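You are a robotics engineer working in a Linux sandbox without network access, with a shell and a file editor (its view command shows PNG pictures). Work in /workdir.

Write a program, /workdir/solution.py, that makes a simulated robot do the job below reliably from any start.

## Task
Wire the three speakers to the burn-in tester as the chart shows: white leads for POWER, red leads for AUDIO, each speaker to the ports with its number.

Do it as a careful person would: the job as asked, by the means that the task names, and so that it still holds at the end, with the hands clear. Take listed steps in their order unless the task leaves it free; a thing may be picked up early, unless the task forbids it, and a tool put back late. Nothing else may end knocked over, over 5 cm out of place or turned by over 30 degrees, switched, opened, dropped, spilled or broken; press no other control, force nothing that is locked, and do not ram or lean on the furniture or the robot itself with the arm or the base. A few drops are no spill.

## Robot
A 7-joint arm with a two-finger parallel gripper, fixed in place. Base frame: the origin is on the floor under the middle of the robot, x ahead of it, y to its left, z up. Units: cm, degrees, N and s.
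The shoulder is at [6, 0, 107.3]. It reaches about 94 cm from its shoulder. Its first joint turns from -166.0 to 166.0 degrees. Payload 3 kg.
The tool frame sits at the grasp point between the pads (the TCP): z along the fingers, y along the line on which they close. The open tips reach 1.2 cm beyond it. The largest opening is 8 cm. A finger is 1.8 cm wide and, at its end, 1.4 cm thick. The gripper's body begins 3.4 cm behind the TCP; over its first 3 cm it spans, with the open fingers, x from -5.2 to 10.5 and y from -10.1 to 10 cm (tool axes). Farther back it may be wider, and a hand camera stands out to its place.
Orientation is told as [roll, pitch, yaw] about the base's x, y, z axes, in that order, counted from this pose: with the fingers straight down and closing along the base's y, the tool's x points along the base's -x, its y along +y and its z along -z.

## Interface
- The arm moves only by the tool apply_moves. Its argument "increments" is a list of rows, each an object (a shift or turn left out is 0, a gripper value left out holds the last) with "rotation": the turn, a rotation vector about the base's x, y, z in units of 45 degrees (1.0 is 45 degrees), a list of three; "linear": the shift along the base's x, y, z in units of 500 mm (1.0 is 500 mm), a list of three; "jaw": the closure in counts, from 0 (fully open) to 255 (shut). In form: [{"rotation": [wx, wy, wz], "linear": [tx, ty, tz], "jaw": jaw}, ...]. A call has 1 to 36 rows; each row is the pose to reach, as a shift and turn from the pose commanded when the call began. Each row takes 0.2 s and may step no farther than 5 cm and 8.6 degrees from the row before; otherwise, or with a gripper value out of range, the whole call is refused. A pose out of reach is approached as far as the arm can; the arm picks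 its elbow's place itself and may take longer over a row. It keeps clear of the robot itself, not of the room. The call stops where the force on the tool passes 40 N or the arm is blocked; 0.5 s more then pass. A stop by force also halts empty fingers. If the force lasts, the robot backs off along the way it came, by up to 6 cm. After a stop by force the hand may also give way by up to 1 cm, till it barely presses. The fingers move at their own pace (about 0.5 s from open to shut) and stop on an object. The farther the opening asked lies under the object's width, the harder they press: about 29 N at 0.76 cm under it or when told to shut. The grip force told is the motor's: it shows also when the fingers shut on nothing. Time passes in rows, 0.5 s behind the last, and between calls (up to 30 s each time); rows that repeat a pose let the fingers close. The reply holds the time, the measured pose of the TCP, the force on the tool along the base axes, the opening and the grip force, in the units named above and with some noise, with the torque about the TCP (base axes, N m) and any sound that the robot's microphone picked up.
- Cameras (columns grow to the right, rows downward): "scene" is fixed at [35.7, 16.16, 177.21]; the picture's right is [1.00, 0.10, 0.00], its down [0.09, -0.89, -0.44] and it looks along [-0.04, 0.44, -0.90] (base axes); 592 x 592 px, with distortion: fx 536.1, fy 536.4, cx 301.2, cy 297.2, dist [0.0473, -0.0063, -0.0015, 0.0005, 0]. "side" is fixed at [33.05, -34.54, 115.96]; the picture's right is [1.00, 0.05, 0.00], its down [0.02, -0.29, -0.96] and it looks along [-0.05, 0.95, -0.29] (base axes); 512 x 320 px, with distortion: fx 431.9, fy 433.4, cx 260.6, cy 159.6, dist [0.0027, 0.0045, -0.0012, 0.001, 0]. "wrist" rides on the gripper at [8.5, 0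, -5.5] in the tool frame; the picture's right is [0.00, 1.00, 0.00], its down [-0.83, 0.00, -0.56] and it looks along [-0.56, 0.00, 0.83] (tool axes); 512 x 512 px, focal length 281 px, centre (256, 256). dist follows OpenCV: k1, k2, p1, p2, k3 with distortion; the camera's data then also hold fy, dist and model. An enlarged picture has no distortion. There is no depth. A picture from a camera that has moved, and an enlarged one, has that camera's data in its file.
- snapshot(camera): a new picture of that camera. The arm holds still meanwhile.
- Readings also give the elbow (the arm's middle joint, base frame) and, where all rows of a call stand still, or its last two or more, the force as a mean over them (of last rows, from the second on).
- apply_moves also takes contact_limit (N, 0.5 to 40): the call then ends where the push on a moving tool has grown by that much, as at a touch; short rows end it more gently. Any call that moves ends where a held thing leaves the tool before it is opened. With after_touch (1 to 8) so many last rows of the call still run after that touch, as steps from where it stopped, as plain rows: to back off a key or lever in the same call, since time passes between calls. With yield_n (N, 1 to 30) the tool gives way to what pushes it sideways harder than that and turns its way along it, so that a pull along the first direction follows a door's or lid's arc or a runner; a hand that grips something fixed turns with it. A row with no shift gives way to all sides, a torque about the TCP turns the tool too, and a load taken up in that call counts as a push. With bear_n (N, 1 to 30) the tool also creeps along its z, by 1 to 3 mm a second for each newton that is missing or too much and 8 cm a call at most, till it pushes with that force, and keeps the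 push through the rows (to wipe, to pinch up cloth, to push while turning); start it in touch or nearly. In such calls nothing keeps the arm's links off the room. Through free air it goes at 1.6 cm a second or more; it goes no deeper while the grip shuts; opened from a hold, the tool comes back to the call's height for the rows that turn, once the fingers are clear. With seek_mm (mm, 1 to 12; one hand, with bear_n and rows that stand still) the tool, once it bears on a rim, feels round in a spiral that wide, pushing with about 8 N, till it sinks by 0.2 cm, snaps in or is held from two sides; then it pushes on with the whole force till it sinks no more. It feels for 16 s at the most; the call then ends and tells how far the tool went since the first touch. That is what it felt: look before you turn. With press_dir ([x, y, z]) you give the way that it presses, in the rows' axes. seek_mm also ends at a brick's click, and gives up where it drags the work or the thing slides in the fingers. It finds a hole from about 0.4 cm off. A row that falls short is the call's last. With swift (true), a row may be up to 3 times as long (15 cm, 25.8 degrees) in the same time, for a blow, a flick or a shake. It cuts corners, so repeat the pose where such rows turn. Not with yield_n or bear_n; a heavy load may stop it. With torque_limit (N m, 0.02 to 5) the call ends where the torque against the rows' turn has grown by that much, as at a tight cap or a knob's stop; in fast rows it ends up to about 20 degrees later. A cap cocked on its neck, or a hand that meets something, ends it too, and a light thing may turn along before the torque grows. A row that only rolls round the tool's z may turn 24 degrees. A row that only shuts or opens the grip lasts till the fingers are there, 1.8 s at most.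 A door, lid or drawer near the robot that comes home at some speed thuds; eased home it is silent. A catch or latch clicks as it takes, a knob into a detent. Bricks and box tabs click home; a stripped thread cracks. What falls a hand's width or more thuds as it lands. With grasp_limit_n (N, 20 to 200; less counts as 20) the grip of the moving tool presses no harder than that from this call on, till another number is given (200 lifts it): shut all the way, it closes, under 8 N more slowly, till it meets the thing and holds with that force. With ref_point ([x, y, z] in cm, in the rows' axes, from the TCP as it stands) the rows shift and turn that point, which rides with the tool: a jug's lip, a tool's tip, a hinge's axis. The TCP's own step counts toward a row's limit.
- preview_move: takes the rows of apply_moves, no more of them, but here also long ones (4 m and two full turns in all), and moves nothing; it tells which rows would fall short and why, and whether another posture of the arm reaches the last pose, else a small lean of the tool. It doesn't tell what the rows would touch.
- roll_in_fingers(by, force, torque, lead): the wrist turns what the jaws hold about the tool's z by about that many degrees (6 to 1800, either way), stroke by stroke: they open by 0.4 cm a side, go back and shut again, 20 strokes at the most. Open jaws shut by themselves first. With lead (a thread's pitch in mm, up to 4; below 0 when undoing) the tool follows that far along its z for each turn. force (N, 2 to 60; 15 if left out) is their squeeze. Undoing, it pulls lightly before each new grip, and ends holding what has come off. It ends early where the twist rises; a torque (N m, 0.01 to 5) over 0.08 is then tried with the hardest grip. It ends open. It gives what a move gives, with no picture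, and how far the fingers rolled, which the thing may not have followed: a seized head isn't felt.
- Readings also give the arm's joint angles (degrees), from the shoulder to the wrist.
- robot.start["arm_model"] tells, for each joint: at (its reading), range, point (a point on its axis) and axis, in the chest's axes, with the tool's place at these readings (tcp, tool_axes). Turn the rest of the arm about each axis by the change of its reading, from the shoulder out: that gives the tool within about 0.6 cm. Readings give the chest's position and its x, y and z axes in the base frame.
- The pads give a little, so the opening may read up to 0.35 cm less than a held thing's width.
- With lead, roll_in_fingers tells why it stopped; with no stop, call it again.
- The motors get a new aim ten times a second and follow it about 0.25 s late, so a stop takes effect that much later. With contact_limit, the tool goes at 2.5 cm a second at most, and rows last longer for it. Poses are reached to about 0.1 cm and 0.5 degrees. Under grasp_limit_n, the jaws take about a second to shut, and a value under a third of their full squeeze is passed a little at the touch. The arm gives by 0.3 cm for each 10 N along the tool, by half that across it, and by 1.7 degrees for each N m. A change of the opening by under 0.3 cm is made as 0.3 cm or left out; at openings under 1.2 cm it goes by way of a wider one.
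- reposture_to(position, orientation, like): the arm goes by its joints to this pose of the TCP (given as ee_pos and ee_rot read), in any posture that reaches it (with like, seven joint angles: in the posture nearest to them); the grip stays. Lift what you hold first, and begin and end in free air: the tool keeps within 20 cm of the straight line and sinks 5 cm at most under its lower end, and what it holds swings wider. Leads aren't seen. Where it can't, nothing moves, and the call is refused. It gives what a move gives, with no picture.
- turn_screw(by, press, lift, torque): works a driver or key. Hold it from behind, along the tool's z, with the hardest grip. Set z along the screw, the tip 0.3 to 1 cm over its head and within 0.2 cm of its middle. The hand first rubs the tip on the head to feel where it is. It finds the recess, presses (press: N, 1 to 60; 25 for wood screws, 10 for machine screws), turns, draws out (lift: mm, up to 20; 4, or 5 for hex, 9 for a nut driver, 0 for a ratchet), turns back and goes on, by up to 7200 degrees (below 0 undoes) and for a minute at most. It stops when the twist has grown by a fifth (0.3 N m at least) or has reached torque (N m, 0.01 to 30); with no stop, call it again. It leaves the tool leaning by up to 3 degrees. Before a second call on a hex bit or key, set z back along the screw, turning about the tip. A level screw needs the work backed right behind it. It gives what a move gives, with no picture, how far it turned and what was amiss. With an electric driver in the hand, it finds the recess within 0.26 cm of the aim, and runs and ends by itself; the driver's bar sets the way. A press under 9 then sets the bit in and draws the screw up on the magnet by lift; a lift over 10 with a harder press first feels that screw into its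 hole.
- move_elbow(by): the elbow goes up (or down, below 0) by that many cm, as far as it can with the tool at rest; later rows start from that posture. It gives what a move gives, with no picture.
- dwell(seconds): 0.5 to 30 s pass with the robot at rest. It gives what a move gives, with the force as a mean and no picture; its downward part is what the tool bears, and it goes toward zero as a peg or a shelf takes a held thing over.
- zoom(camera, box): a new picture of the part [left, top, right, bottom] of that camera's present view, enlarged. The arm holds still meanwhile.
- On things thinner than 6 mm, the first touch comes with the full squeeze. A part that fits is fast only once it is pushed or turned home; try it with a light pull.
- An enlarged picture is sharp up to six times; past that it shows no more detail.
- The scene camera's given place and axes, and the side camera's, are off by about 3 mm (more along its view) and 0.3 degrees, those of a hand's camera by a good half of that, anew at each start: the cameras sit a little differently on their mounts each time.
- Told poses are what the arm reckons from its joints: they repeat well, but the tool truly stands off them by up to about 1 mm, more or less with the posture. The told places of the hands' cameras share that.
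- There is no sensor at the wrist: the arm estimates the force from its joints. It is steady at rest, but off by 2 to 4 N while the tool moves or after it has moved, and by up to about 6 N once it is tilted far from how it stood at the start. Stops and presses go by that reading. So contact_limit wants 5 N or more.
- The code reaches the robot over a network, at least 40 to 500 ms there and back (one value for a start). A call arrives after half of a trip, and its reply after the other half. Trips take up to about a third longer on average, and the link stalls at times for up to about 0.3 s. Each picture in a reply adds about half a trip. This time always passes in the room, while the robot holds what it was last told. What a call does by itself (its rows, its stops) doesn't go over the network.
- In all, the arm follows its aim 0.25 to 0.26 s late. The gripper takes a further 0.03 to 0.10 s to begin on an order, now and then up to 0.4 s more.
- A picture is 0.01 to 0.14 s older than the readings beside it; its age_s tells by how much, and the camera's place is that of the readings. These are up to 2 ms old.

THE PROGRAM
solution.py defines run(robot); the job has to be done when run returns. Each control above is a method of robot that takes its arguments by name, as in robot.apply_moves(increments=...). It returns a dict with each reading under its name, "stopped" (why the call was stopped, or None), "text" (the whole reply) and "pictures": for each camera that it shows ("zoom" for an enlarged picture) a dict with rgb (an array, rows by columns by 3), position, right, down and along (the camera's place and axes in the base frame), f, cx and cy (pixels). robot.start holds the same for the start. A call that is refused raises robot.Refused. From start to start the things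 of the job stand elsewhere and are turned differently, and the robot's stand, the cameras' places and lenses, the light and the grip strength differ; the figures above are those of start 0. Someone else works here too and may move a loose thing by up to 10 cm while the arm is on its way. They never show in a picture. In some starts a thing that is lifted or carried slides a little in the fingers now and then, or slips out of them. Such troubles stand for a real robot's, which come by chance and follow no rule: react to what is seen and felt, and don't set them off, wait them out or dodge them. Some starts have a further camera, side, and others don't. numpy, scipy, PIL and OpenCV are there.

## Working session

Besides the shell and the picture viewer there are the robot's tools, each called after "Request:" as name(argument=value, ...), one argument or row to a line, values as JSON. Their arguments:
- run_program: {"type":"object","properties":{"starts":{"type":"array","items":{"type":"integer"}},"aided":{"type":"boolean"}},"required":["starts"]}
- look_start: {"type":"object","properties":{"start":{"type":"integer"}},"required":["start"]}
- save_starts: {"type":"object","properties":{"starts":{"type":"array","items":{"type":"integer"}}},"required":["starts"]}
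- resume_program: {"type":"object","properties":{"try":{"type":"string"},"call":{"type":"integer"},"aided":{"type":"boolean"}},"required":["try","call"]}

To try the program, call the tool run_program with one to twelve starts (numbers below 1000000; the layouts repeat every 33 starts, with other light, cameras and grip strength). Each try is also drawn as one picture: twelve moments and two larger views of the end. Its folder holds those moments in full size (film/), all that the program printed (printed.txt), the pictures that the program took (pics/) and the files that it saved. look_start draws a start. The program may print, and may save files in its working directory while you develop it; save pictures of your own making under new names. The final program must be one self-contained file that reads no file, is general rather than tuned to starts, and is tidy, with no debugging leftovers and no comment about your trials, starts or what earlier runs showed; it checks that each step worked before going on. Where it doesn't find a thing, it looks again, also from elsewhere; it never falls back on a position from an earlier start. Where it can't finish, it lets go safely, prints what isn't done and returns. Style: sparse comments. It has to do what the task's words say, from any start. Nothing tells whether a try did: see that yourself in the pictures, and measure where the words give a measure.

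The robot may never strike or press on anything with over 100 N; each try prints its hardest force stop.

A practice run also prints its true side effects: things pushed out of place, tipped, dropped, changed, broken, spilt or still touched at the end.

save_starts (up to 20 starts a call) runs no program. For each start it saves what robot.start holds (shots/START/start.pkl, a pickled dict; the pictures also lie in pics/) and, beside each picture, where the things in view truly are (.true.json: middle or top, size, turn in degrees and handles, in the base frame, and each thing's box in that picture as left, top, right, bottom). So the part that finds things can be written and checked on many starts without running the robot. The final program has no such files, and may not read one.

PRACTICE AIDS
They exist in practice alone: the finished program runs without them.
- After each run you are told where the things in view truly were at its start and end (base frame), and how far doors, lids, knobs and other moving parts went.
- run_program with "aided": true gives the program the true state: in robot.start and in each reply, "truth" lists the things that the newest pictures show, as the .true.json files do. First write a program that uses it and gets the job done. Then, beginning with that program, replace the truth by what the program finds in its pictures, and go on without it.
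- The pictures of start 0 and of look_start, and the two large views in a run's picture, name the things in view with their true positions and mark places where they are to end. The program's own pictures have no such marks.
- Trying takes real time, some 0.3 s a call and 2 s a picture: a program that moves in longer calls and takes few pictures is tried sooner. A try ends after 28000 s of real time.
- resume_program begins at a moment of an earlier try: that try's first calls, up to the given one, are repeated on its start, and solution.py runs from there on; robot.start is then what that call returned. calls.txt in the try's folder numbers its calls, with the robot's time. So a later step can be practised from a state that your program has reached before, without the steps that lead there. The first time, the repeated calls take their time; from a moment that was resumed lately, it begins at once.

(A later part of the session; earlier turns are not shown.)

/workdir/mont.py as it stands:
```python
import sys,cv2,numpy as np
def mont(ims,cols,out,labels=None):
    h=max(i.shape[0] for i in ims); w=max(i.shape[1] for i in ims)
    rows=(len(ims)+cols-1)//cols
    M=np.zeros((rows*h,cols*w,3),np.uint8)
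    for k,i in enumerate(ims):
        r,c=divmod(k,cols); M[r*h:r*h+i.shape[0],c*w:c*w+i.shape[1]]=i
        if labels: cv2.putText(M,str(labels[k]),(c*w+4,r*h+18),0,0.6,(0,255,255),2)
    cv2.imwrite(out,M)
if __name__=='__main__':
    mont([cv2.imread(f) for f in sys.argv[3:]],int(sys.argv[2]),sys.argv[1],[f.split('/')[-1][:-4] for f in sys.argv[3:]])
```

View /workdir/v/sc0.png

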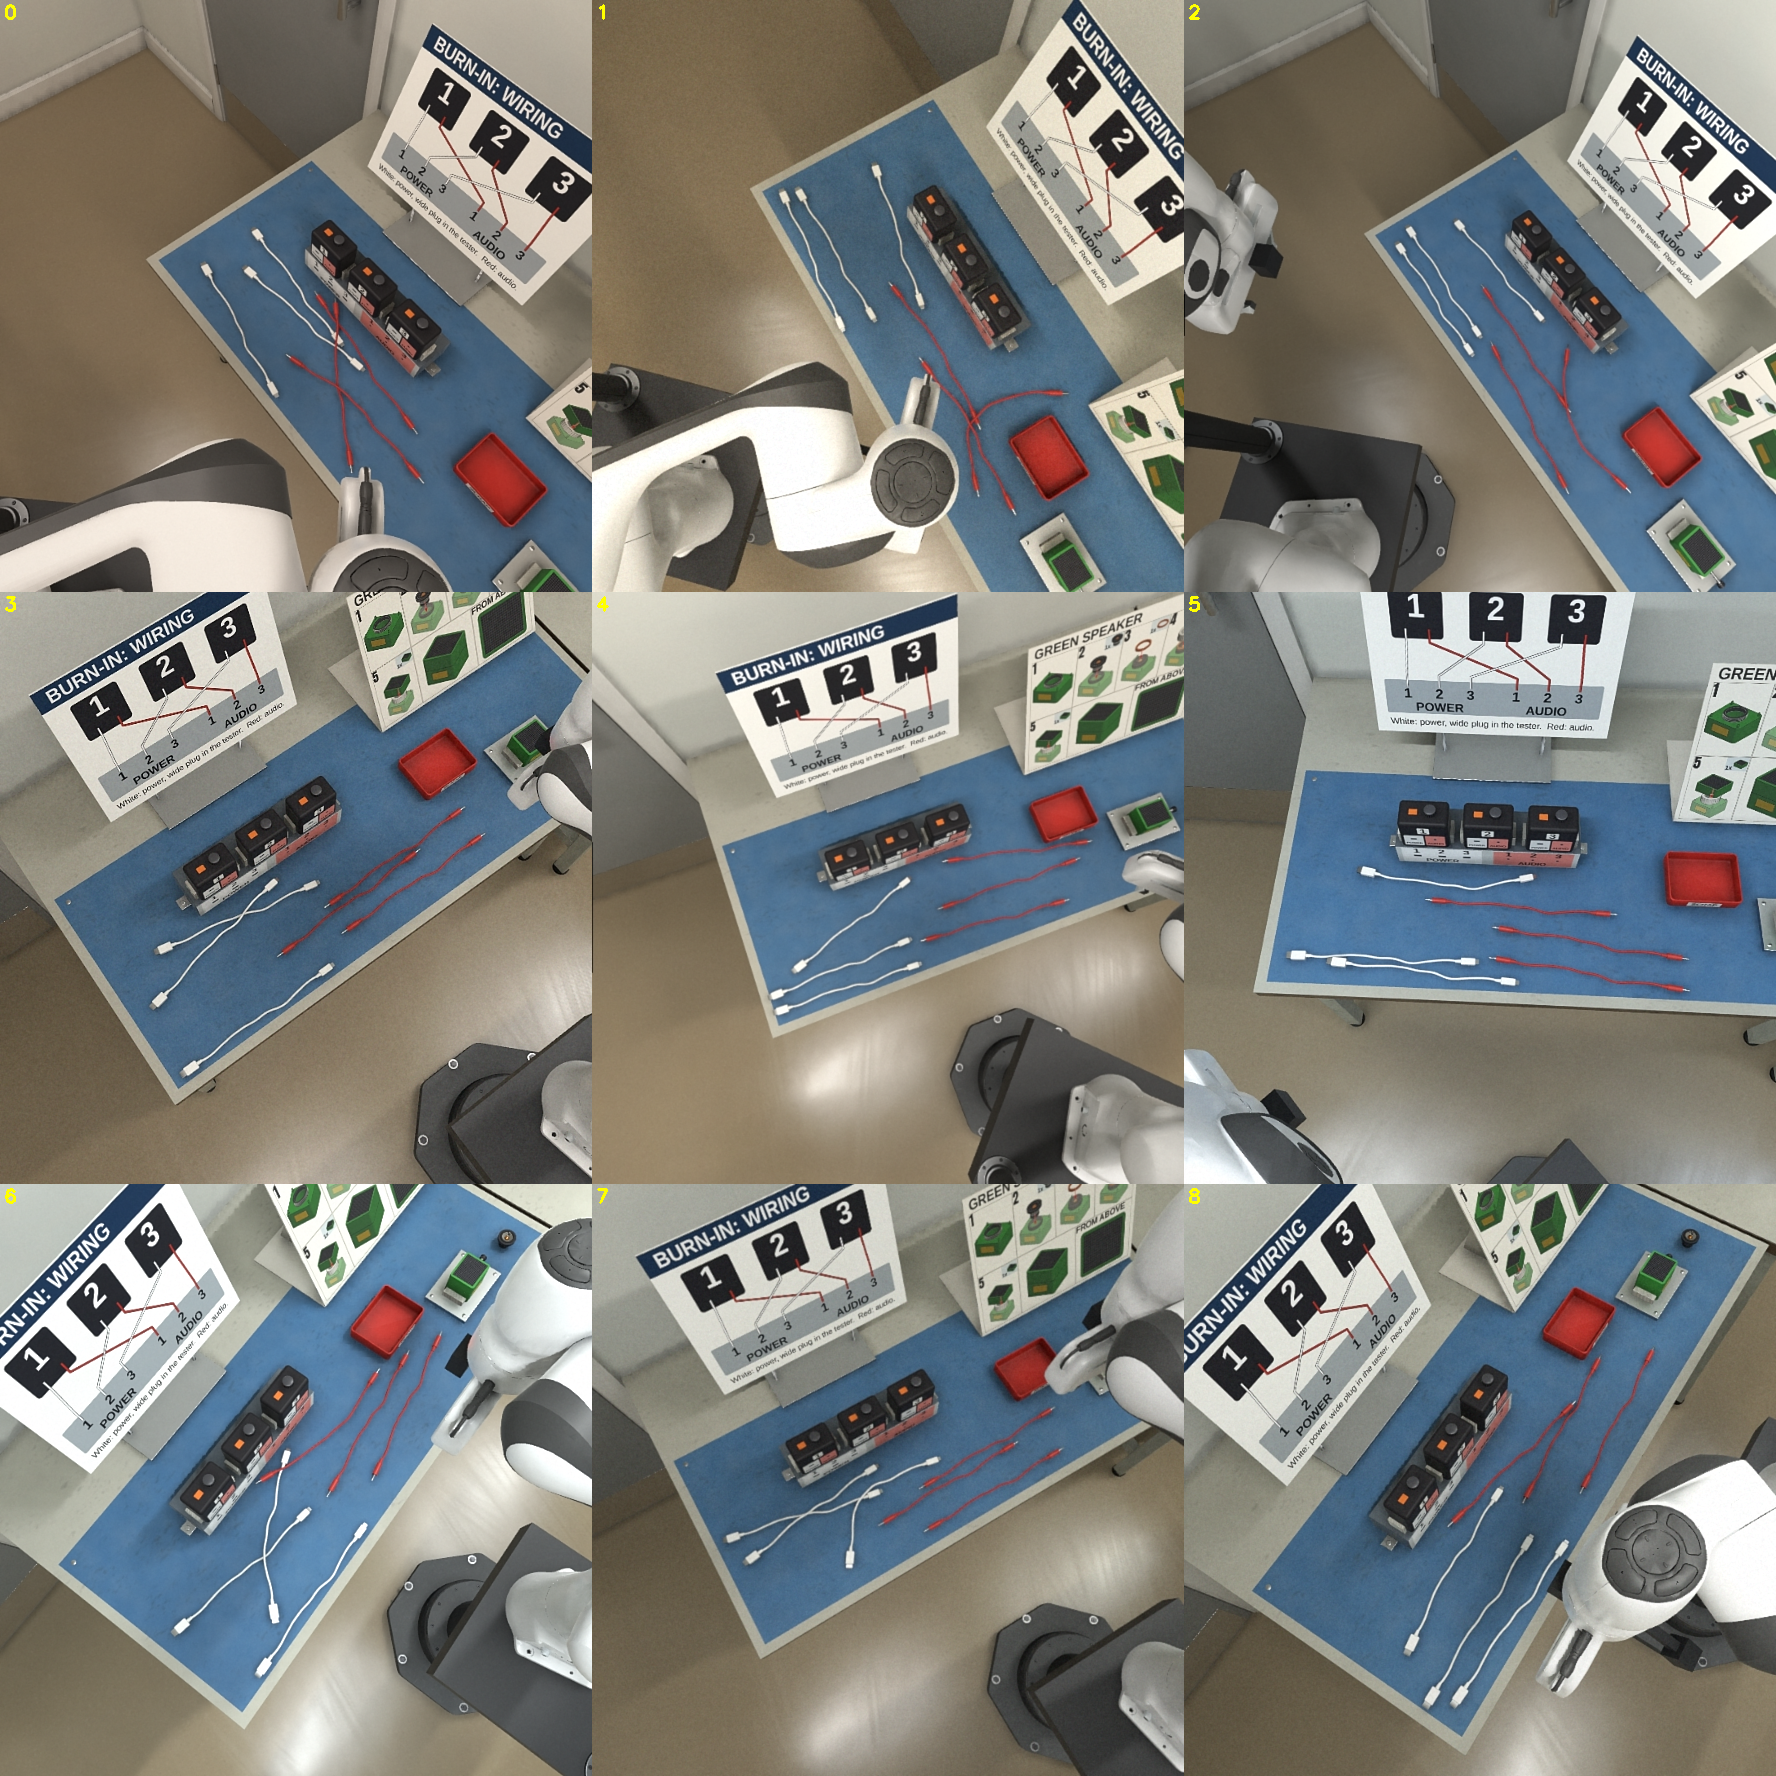

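View /workdir/v/sc9.png

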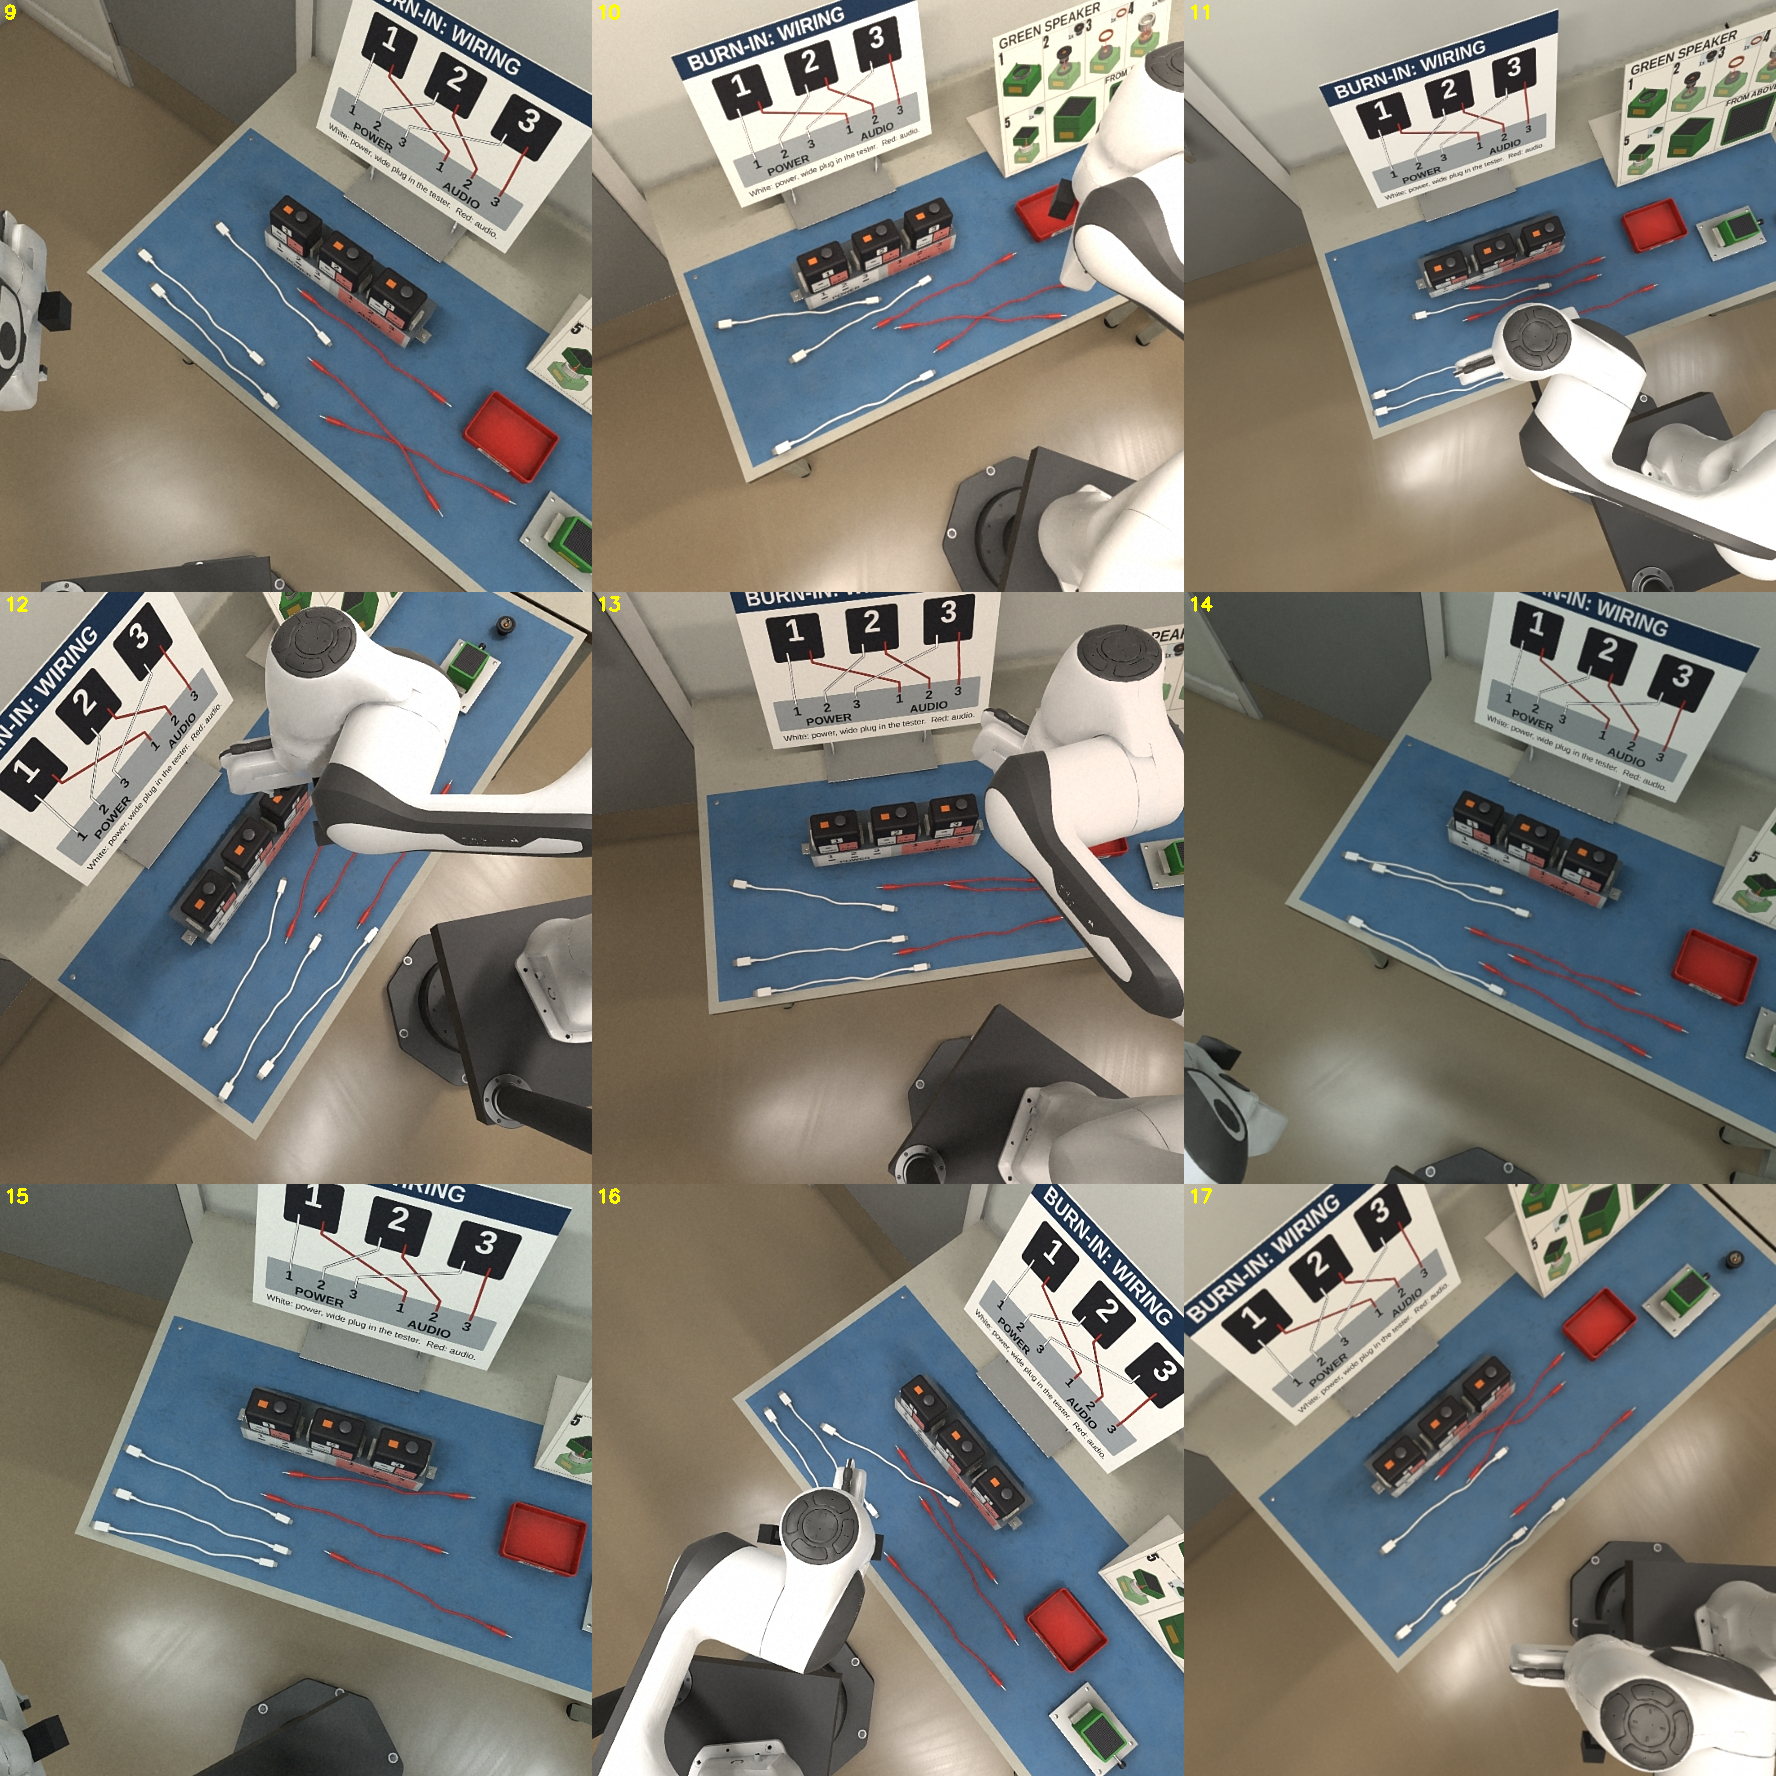

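```bash
cd /workdir; python3 -c "
import pickle,json,numpy as np
np.set_printoptions(precision=1,suppress=True,linewidth=200)
for s in range(40):
    d=pickle.load(open(f'shots/{s}/start.pkl','rb'))
    t=json.load(open(f'shots/{s}/pics/000_scene.true.json'))['things']
    names=set(x['name'] for x in t)
    print(s,d['ee_pos'],d['ee_rot'],d['chest position'],d['joint angles'],list(d['pictures']),d['pictures']['scene']['position'],round(d['pictures']['scene']['f']),d['pictures']['scene']['rgb'].shape[:2],round(d['pictures']['wrist']['f']),len(t),min(x['centre'][2] for x in t), names-{'white power lead','wide white plug','slim white plug','red audio lead','red plug'})
"
```

```text
0 [40.67, 13.84, 116.05] [0.0, 0.0, 0.0] [-0.0, -0.01, 107.3] [18.7, -33.8, 2.5, 137.9, 1.4, 75.9, 20.4] ['scene', 'wrist', 'side'] [ 35.7  16.2 177.2] 536 (592, 592) 281 16 74.2 set()
1 [41.6, 21.06, 111.54] [0.0, 0.0, 0.0] [0.0, -0.01, 107.28] [29.3, -25.3, 1.1, 137.9, 0.6, 67.4, 30.1] ['scene', 'wrist', 'side'] [ 38.9  25.7 187.1] 546 (592, 592) 281 16 74.2 set()
2 [-5.78, 38.81, 116.49] [0.0, 0.0, 0.0] [-0.01, -0.0, 107.29] [80.8, -30.2, 21.4, 132.5, 10.9, 76.2, 96.9] ['scene', 'wrist', 'side'] [ 30.8  16.3 181.5] 484 (592, 592) 281 16 74.2 set()
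3 [49.49, -18.23, 108.99] [0.0, 0.1, -0.1] [-0.0, 0.0, 107.29] [9.0, -15.9, -29.7, 130.9, -8.7, 63.5, -15.7] ['scene', 'wrist', 'side'] [ 30.3  44.8 214.2] 756 (592, 592) 281 16 74.2 set()
4 [40.36, 17.7, 108.53] [0.0, 0.1, -0.1] [-0.01, -0.0, 107.31] [24.7, -29.2, 2.4, 145.6, 1.3, 63.7, 26.2] ['scene', 'wrist', 'side'] [  8.3  52.  186.7] 494 (592, 592) 281 16 74.2 set()
5 [-9.94, 44.71, 114.45] [0.0, 0.0, -0.1] [-0.0, 0.0, 107.31] [79.5, -17.2, 27.1, 124.2, 8.2, 71.4, 103.0] ['scene', 'wrist', 'side'] [  6.9  30.5 179. ] 601 (592, 592) 281 16 74.2 set()
6 [38.76, -6.27, 116.44] [0.0, 0.0, 0.1] [0.0, 0.01, 107.31] [-6.4, -41.5, -3.4, 142.5, -2.3, 78.9, -8.6] ['scene', 'wrist', 'side'] [ 39.4  29.  183.5] 573 (592, 592) 281 16 74.2 set()
7 [54.46, -2.9, 117.71] [-0.1, 0.0, 0.0] [-0.0, 0.0, 107.3] [-2.2, -13.8, -1.1, 118.2, -0.3, 75.6, -3.2] ['scene', 'wrist', 'side'] [ 38.4  39.7 182.2] 526 (592, 592) 281 16 74.2 set()
8 [29.71, 46.23, 111.03] [0.0, 0.0, 0.1] [0.01, 0.01, 107.29] [61.8, -6.4, 0.9, 120.1, 0.1, 66.3, 62.7] ['scene', 'wrist', 'side'] [ 34.6  60.9 180.1] 602 (592, 592) 281 16 74.2 set()
9 [-6.96, 48.39, 113.3] [-0.1, 0.0, 0.0] [-0.0, 0.01, 107.3] [48.9, -17.1, 51.0, 120.6, 14.0, 70.9, 94.0] ['scene', 'wrist', 'side'] [ 21.2  21.5 182.9] 615 (592, 592) 281 16 74.2 set()
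10 [25.75, -32.0, 116.38] [-0.1, 0.0, 0.0] [-0.01, -0.01, 107.31] [-24.2, -38.1, -26.8, 136.5, -16.5, 78.8, -42.5] ['scene', 'wrist', 'side'] [ 36.7   9.8 179.5] 543 (592, 592) 281 16 74.2 set()
11 [38.64, 29.28, 108.13] [0.0, 0.0, 0.0] [0.02, 0.01, 107.31] [41.4, -19.2, 0.4, 137.7, 0.2, 61.6, 41.7] ['scene', 'wrist', 'side'] [ 36.1  35.9 183.9] 462 (592, 592) 281 16 74.2 set()
12 [32.64, 43.31, 112.23] [0.0, 0.0, 0.0] [0.02, -0.0, 107.31] [58.1, -8.7, 0.3, 120.9, 0.0, 67.8, 58.4] ['scene', 'wrist', 'side'] [  3.   50.  182.7] 581 (592, 592) 281 16 74.2 set()
13 [33.6, 36.61, 115.28] [-0.1, -0.1, 0.2] [0.01, 0.0, 107.31] [52.3, -18.2, 0.7, 126.0, 0.0, 72.2, 52.8] ['scene', 'wrist', 'side'] [ -4.3  32.2 183.1] 557 (592, 592) 281 16 74.2 set()
14 [19.3, 39.34, 111.25] [0.0, 0.0, 0.0] [0.0, 0.0, 107.3] [70.4, -24.9, 0.7, 138.0, 0.3, 66.9, 70.9] ['scene', 'wrist', 'side'] [ 29.9  10.8 180.6] 571 (592, 592) 281 16 74.2 set()
15 [-17.29, 37.21, 113.15] [0.0, 0.0, 0.2] [-0.01, -0.0, 107.3] [64.0, -34.3, 48.6, 130.7, 25.9, 75.2, 99.9] ['scene', 'wrist', 'side'] [ 14.3  35.3 185.5] 621 (592, 592) 281 16 74.2 set()
16 [17.24, 45.31, 108.63] [0.0, 0.0, 0.0] [-0.0, -0.01, 107.31] [75.8, -14.5, 0.3, 132.3, 0.1, 62.2, 76.0] ['scene', 'wrist', 'side'] [ 24.6  41.2 184.8] 533 (592, 592) 281 16 74.2 set()
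17 [3.51, 38.17, 109.25] [0.0, -0.1, 0.0] [-0.01, -0.0, 107.29] [67.1, -33.3, 23.8, 145.1, 13.9, 66.5, 81.7] ['scene', 'wrist', 'side'] [ 16.8  51.5 182.3] 517 (592, 592) 281 16 74.2 set()
18 [0.94, 44.62, 110.76] [0.1, 0.0, -0.1] [0.01, 0.01, 107.31] [47.6, -26.5, 43.5, 132.4, 19.2, 68.5, 80.7] ['scene', 'wrist', 'side'] [-45.2  15.9 109. ] 699 (592, 592) 281 16 74.2 set()
19 [32.39, 45.67, 107.11] [0.0, 0.0, 0.0] [0.02, -0.0, 107.29] [58.9, -3.3, 1.1, 122.5, 0.1, 60.8, 60.0] ['scene', 'wrist', 'side'] [ 25.4  64.  184.2] 527 (592, 592) 281 16 74.2 set()
20 [34.41, 15.37, 111.33] [0.0, 0.0, 0.0] [0.0, -0.02, 107.31] [25.9, -43.1, 2.1, 151.0, 1.5, 72.1, 27.0] ['scene', 'wrist', 'side'] [ 39.1  19.4 181.9] 543 (592, 592) 281 16 74.2 set()
21 [-0.43, 43.15, 107.57] [0.0, 0.0, 0.0] [0.0, 0.01, 107.31] [49.1, -28.1, 45.2, 137.8, 21.7, 64.4, 80.9] ['scene', 'wrist', 'side'] [ 24.8  23.3 178.8] 620 (592, 592) 281 16 74.2 set()
22 [26.88, 25.88, 116.9] [0.0, 0.0, 0.0] [-0.0, 0.01, 107.29] [11.4, -48.8, 28.6, 140.9, 21.2, 84.6, 29.1] ['scene', 'wrist', 'side'] [ 26.7  46.7 185.9] 522 (592, 592) 281 16 74.2 set()
23 [35.94, 35.78, 111.38] [0.0, 0.0, 0.0] [0.0, -0.01, 107.3] [48.5, -15.7, 1.5, 129.4, 0.4, 66.4, 49.8] ['scene', 'wrist', 'side'] [  1.7  55.1 181.8] 540 (592, 592) 281 16 74.2 set()
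24 [40.29, 37.41, 107.33] [0.1, -0.1, 0.1] [0.01, -0.01, 107.31] [46.4, -6.9, 1.1, 126.3, 0.2, 60.5, 47.3] ['scene', 'wrist', 'side'] [ 30.6   5.3 179.1] 583 (592, 592) 281 16 74.2 set()
25 [-9.46, 47.58, 116.78] [0.0, 0.0, 0.0] [0.0, 0.01, 107.3] [63.8, -14.8, 39.8, 116.5, 9.7, 75.1, 100.2] ['scene', 'wrist', 'side'] [ 13.5  23.8 184.8] 571 (592, 592) 281 16 74.2 set()
26 [25.52, 41.35, 114.79] [0.1, -0.1, 0.5] [-0.0, 0.01, 107.31] [78.6, -18.9, -12.3, 126.9, -4.3, 71.5, 67.8] ['scene', 'wrist', 'side'] [ 23.8  31.3 181.5] 636 (592, 592) 281 16 74.2 set()
27 [44.82, -15.86, 112.9] [0.0, 0.0, 0.0] [0.0, -0.01, 107.31] [-20.6, -24.8, -1.4, 135.5, -0.6, 69.3, -21.6] ['scene', 'wrist', 'side'] [ 28.5  29.7 180.5] 562 (592, 592) 281 16 74.2 set()
28 [50.12, 16.58, 117.36] [0.0, 0.0, 0.0] [0.01, 0.01, 107.29] [19.4, -16.2, 1.1, 121.1, 0.3, 75.1, 20.4] ['scene', 'wrist', 'side'] [ 38.   45.  182.4] 459 (592, 592) 281 16 74.2 set()
29 [25.02, 45.41, 116.06] [0.0, 0.0, 0.0] [-0.01, 0.0, 107.29] [65.9, -12.4, 1.3, 119.1, 0.3, 73.2, 67.1] ['scene', 'wrist', 'side'] [ 14.   54.2 183. ] 465 (592, 592) 281 16 74.2 set()
30 [8.31, 43.78, 116.71] [0.1, 0.1, 0.0] [-0.01, 0.01, 107.3] [70.9, -22.8, 13.8, 127.5, 5.6, 74.7, 82.1] ['scene', 'wrist', 'side'] [ 30.2  14.1 183.5] 557 (592, 592) 281 16 74.2 set()
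31 [37.79, 20.35, 116.04] [0.1, -0.2, 0.0] [-0.0, 0.01, 107.31] [28.4, -33.2, 3.4, 137.5, 1.9, 75.4, 30.8] ['scene', 'wrist', 'side'] [ 35.9  37.9 188.9] 539 (592, 592) 281 16 74.2 set()
32 [40.16, 8.68, 110.48] [0.2, 0.0, 0.0] [0.01, 0.02, 107.3] [13.2, -36.8, 0.8, 148.3, 0.7, 68.5, 13.6] ['scene', 'wrist', 'side'] [ 28.8  50.7 182.4] 557 (592, 592) 281 16 74.2 set()
33 [2.51, 45.57, 115.09] [0.0, 0.0, 0.0] [0.01, -0.01, 107.31] [52.6, -23.4, 36.2, 126.2, 14.2, 73.6, 82.4] ['scene', 'wrist', 'side'] [ 24.3  45.5 180.7] 524 (592, 592) 281 16 74.2 set()
34 [25.33, 27.77, 115.94] [0.0, 0.0, 0.0] [-0.0, -0.01, 107.28] [16.0, -47.6, 29.0, 141.7, 21.2, 82.6, 33.7] ['scene', 'wrist', 'side'] [ 53.4  10.1 181.2] 581 (592, 592) 281 16 74.2 set()
35 [7.77, 42.3, 114.76] [0.1, 0.1, 0.0] [0.01, 0.01, 107.29] [70.3, -25.4, 14.9, 132.4, 6.7, 72.3, 81.7] ['scene', 'wrist', 'side'] [ 49.1  16.6 179.9] 582 (592, 592) 281 16 74.2 set()
36 [44.52, 28.86, 115.14] [0.0, 0.0, 0.1] [-0.02, -0.0, 107.29] [34.9, -14.2, 1.8, 122.3, 0.4, 71.9, 36.4] ['scene', 'wrist', 'side'] [ 47.9   4.7 184.1] 598 (592, 592) 281 16 74.2 set()
37 [-17.59, 45.19, 109.22] [0.0, 0.0, 0.1] [-0.01, -0.01, 107.3] [116.3, -7.3, 1.2, 123.9, 0.2, 63.5, 117.3] ['scene', 'wrist', 'side'] [  4.8  27.3 183.3] 620 (592, 592) 281 16 74.2 set()
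38 [-3.46, 48.98, 113.78] [0.0, 0.0, 0.1] [0.0, -0.01, 107.31] [39.4, -20.2, 55.0, 120.3, 17.2, 72.4, 87.3] ['scene', 'wrist', 'side'] [ 28.1  24.9 178.4] 515 (592, 592) 281 16 74.2 set()
39 [49.49, 19.97, 114.03] [0.0, 0.0, 0.0] [-0.01, -0.0, 107.3] [23.4, -14.4, 1.1, 124.2, 0.3, 70.2, 24.4] ['scene', 'wrist', 'side'] [ 36.7  -9.6 185.8] 623 (592, 592) 281 16 74.2 set()
```

```bash
cd /workdir; python3 -c "
from mont import *
L=list(range(18,38))
mont([cv2.resize(cv2.imread(f'shots/{s}/pics/000_scene.png'),(380,380),interpolation=cv2.INTER_AREA) for s in L],5,f'v/a.png',L)
L=list(range(0,12))
mont([cv2.imread(f'shots/{s}/pics/000_side.png') for s in L],3,f'v/b.png',L)
"
```

```text
(no output)
```

View /workdir/v/a.png

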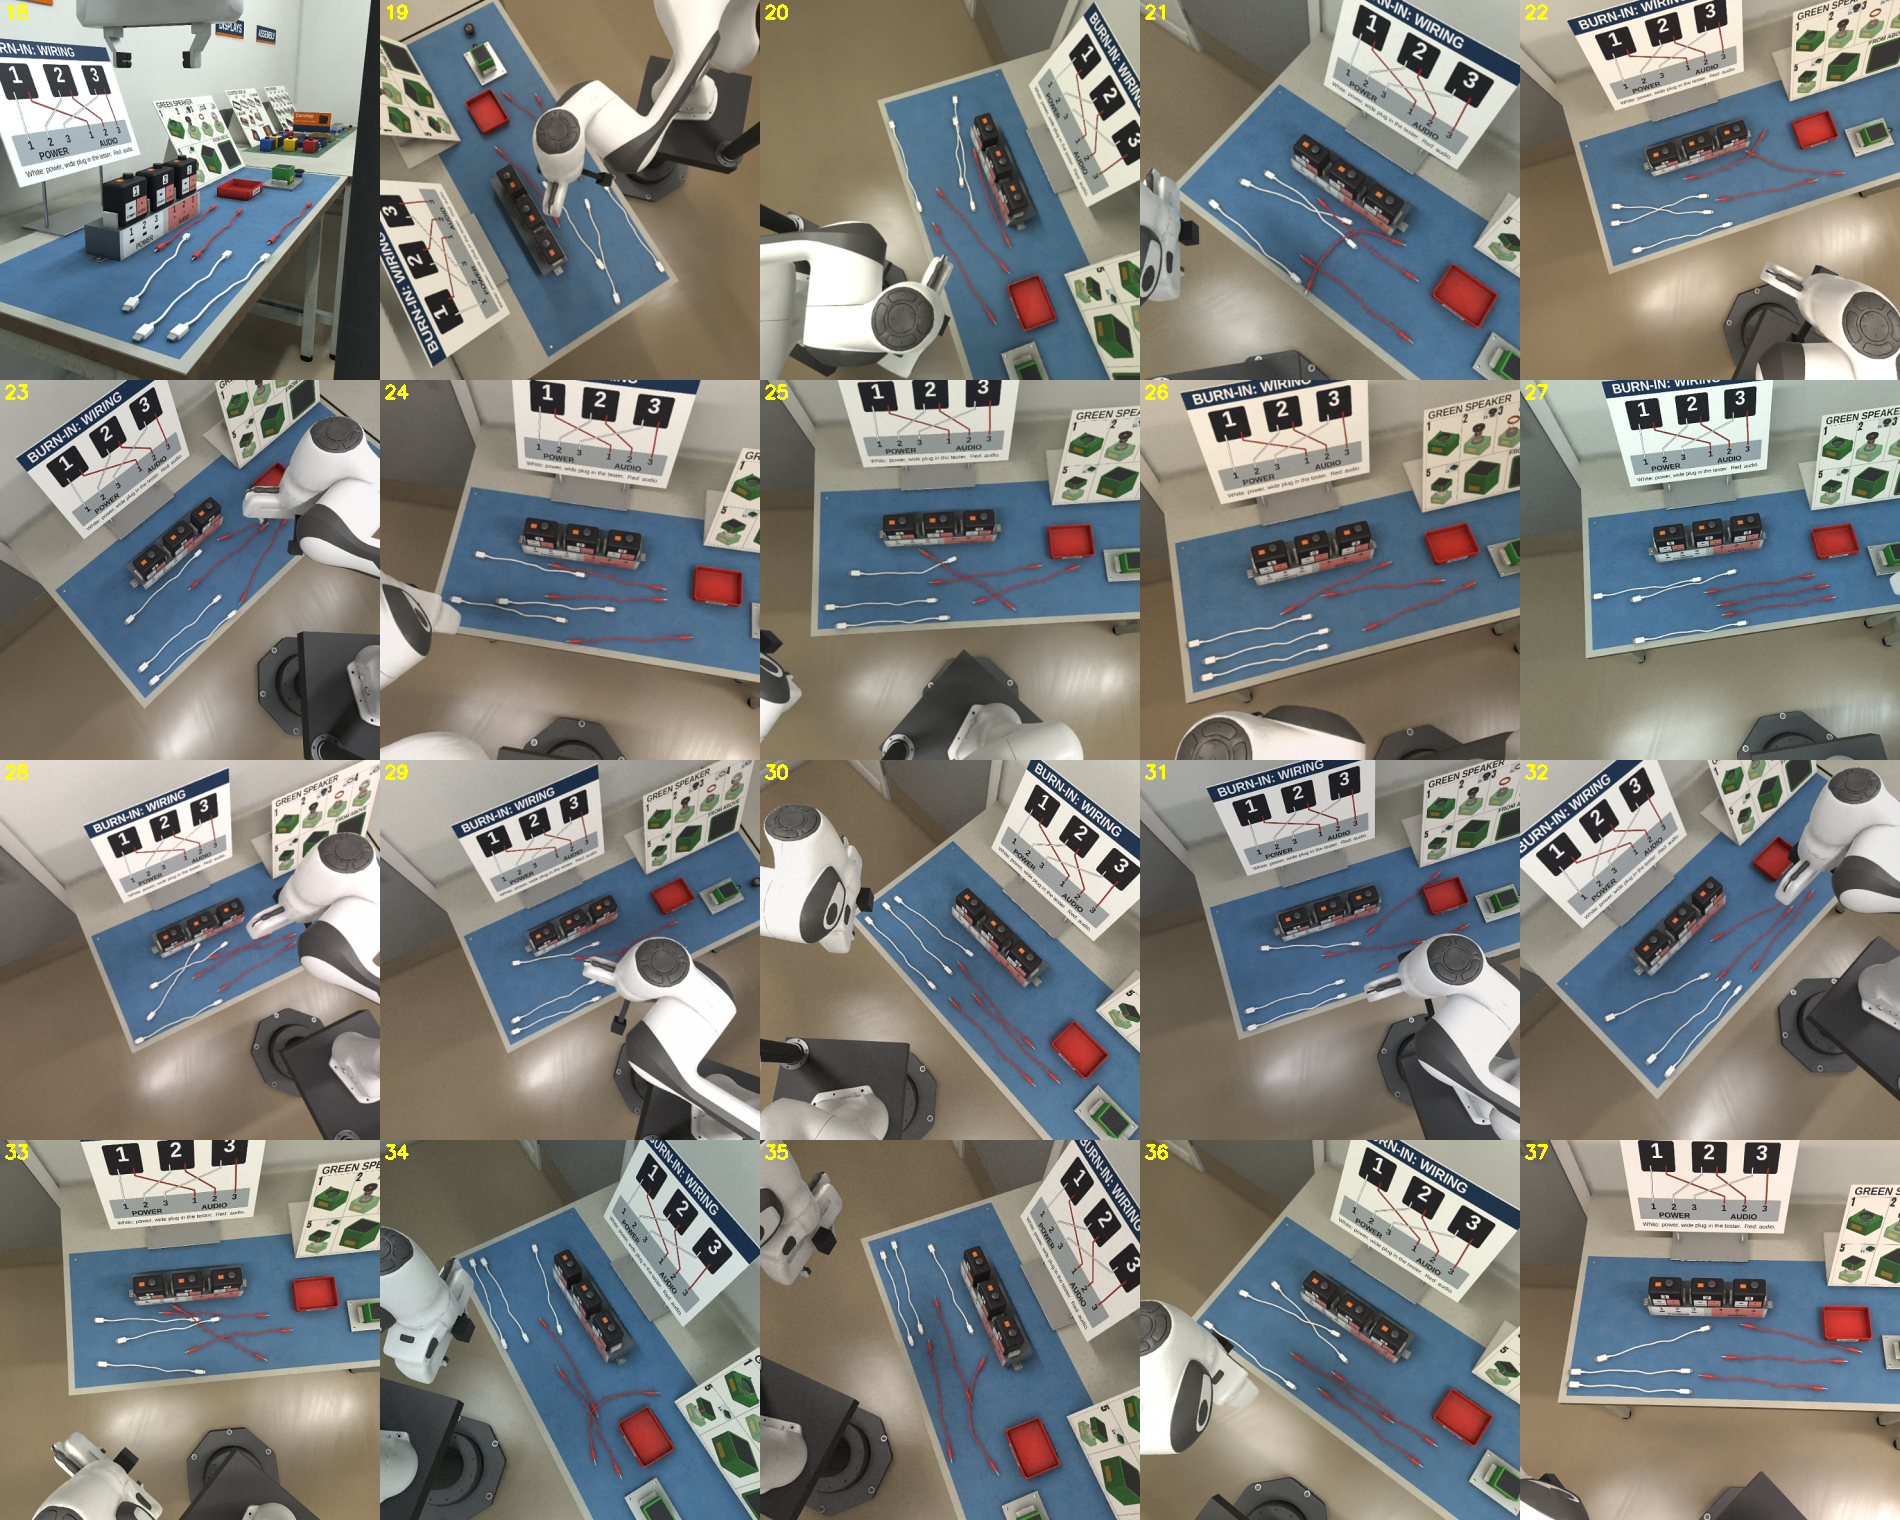

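View /workdir/v/b.png

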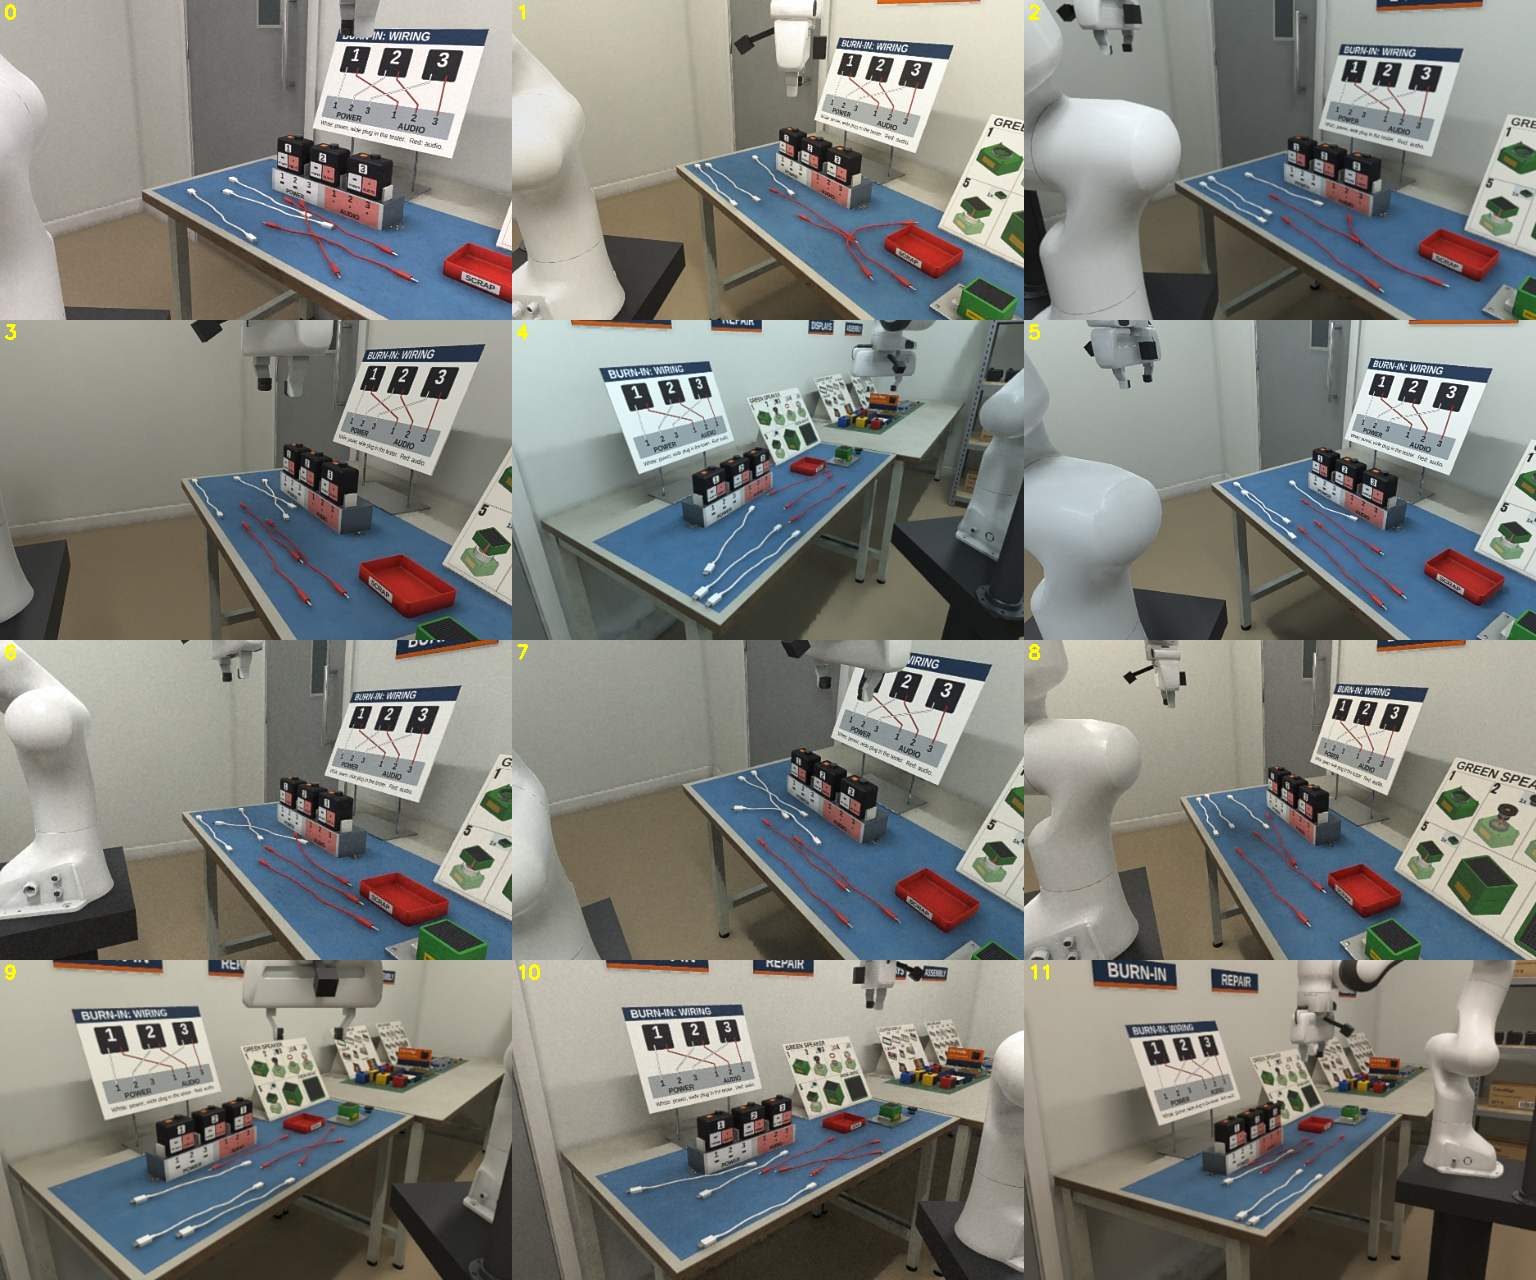

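```bash
cd /workdir; cat > dev.py <<'E'
import json,cv2,numpy as np,pickle,glob
np.set_printoptions(precision=2,suppress=True,linewidth=200)
class Cam:
    def __init__(s,d,rgb=None):
        s.p=np.array(d['position'],float); R=np.array([d['right'],d['down'],d['along']],float)
        u,_,v=np.linalg.svd(R); s.R=u@v
        s.K=np.array([[d['f'],0,d['cx']],[0,d.get('fy',d['f']),d['cy']],[0,0,1.]])
        s.D=np.array(d.get('dist',[0]*5),float); s.rgb=d.get('rgb',rgb)
    def proj(s,P):
        P=np.asarray(P,float); q=(P.reshape(-1,3)-s.p)@s.R.T
        x,y=q[:,0]/q[:,2],q[:,1]/q[:,2]; r=x*x+y*y; k1,k2,p1,p2,k3=s.D
        g=1+r*(k1+r*(k2+r*k3)); X=x*g+2*p1*x*y+p2*(r+2*x*x); Y=y*g+p1*(r+2*y*y)+2*p2*x*y
        return np.stack([X*s.K[0,0]+s.K[0,2],Y*s.K[1,1]+s.K[1,2]],-1).reshape(P.shape[:-1]+(2,))
    def ray(s,uv):
        uv=np.asarray(uv,float); n=cv2.undistortPoints(uv.reshape(-1,1,2),s.K,s.D).reshape(-1,2)
        return (np.c_[n,np.ones(len(n))]@s.R).reshape(uv.shape[:-1]+(3,))
    def onz(s,uv,z):
        r=s.ray(uv); return s.p+r*((z-s.p[2])/r[...,2])[...,None]
    def onplane(s,uv,o,n):
        r=s.ray(uv); return s.p+r*(((np.asarray(o)-s.p)@n)/(r@n))[...,None]
def load(f):
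    f=f[:-4] if f.endswith('.png') else f
    return Cam(json.load(open(f+'.json')),cv2.imread(f+'.png')[...,::-1].copy())
def tri(cams,uvs):
    A=np.zeros((3,3));b=np.zeros(3)
    for c,uv in zip(cams,uvs):
        r=c.ray(uv); r/=np.linalg.norm(r); M=np.eye(3)-np.outer(r,r); A+=M; b+=M@c.p
    return np.linalg.solve(A,b)
def warp(c,o,a,b,ra,rb,res):
    A,B=np.meshgrid(np.arange(ra[0],ra[1],res*np.sign(ra[1]-ra[0])),np.arange(rb[0],rb[1],res*np.sign(rb[1]-rb[0])))
    P=np.asarray(o)+A[...,None]*np.asarray(a)+B[...,None]*np.asarray(b)
    uv=c.proj(P).astype(np.float32)
    return cv2.remap(c.rgb,uv[...,0],uv[...,1],cv2.INTER_CUBIC)
def save(f,rgb): cv2.imwrite(f,np.ascontiguousarray(rgb[...,::-1]))
E
python3 -c "
from dev import *
c=load('shots/0/pics/000_scene.png')
print(c.onz([[305,262],[414,377],[433,370],[147,259],[160,260],[313,161]],74.0))
print(c.onz([[330,231],[368,271],[411,314]],86.0))
s=load('shots/0/pics/000_side.png')
print(tri([c,s],[[330,231],[289,137]]),tri([c,s],[[411,314],[368,153]]))
"

```

```text
[[ 30.75  75.36  74.  ]
 [ 54.86  51.18  74.  ]
 [ 58.63  53.02  74.  ]
 [ -4.14  72.66  74.  ]
 [ -1.24  72.69  74.  ]
 [ 30.01 103.73  74.  ]]
[[35.66 76.11 86.  ]
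 [43.68 67.66 86.  ]
 [52.03 59.28 86.  ]]
[35.23 74.27 88.82] [51.62 57.55 89.61]
```

```bash
cd /workdir; cat > base.py <<'E'
import numpy as np, cv2, os, json, time
from scipy.spatial.transform import Rotation as Rot
np.set_printoptions(precision=2,suppress=True,linewidth=200)
R0=np.diag([-1.,1.,-1.])
def rot(axis,deg): return Rot.from_rotvec(np.radians(deg)*np.asarray(axis,float)).as_matrix()
def tool(yaw,pitch=0,roll=0): return rot([0,0,1],yaw)@rot([0,1,0],pitch)@rot([1,0,0],roll)@R0
class Arm:
    def __init__(s,robot):
        s.r=robot; s.take(robot.start); s.cp,s.cR=s.p.copy(),s.R.copy()
    def take(s,d):
        s.d=d; s.p=np.array(d['ee_pos'],float); s.R=Rot.from_euler('xyz',d['ee_rot'],degrees=True).as_matrix()@R0
        return d
    def rows(s,p,R,step=4.5,turn=8):
        dp=p-s.cp; w=Rot.from_matrix(R@s.cR.T).as_rotvec(degrees=True)
        n=max(1,int(np.ceil(max(np.linalg.norm(dp)/step,np.linalg.norm(w)/turn))))
        return [dict(linear=list(dp*k/n/50),rotation=list(w*k/n/45)) for k in range(1,n+1)]
    def go(s,p=None,R=None,jaw=None,step=4.5,hold=1,**kw):
        p=s.cp if p is None else np.asarray(p,float); R=s.cR if R is None else R
        rows=s.rows(p,R,step); rows+= [dict(rows[-1]) for _ in range(hold)]
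        if jaw is not None:
            for r in rows: r['jaw']=jaw
        d=s.take(s.r.apply_moves(increments=rows,**kw))
        if d['stopped']: s.cp,s.cR=s.p.copy(),s.R.copy()
        else: s.cp,s.cR=p.copy(),R.copy()
        print('go',p,'err',s.p-p,np.round(Rot.from_matrix(s.R@R.T).as_rotvec(degrees=True),1),'F',d['force'],'w',d['grip_width'],d['grasp_force'],d['stopped'],'t',d['time_s'],list(d.get('pictures',{})))
        return d
    def zoom(s,cam,c,half):
        return s.take(s.r.zoom(camera=cam,box=[int(c[0]-half),int(c[1]-half),int(c[0]+half),int(c[1]+half)]))['pictures']['zoom']
    def snap(s,cam): return s.take(s.r.snapshot(camera=cam))['pictures'][cam]
def proj(c,P):
    q=np.asarray(P,float)-c['position']; z=q@c['along']
    return np.array([q@c['right']/z*c['f']+c['cx'],q@c['down']/z*c['f']+c['cy']])
E
cat base.py > solution.py; cat >> solution.py <<'E'
def run(robot):
    print(os.getcwd(),os.listdir('.'),os.path.exists('/workdir/base.py'))
    a=Arm(robot)
    f=np.array([.7071,.7071,0]); r=np.array([.7071,-.7071,0]); z=np.array([0,0,1.])
    o=np.array([42.8,63.3,74.])
    d=a.go(o-f*14+z*30,tool(45)); print(d['text']); print(d.keys())
    a.snap('wrist'); a.snap('scene'); s=a.snap('side')
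    a.zoom('side',proj(s,a.p+z*5),45)
    for dx in (0,-10,10):
        a.go(o-f*12+z*10+r*dx,tool(45,-20))
        w=a.snap('wrist')
        a.zoom('wrist',proj(w,o+r*dx+z*6),100)
        a.zoom('wrist',proj(w,o+r*dx+z*3),50)
        a.zoom('side',proj(s,a.p+z*5),50)
    a.go(o-f*14+z*20,tool(45))
    for P,y in (([19.3,70.8,74.4],143),([9.8,70.4,74.4],125),([27.1,45.7,74.4],-55),([53.9,41.5,74.5],-52)):
        P=np.array(P)
        y=45
        a.go(P+z*15,tool(y))
        a.go(P+z*5,tool(y))
        w=a.snap('wrist')
        a.zoom('wrist',proj(w,P),70)
        a.zoom('side',proj(s,a.p+z*5),50)
        a.go(P+z*15,tool(y))
    print(a.d['text'])
E
```

```text
(no output)
```

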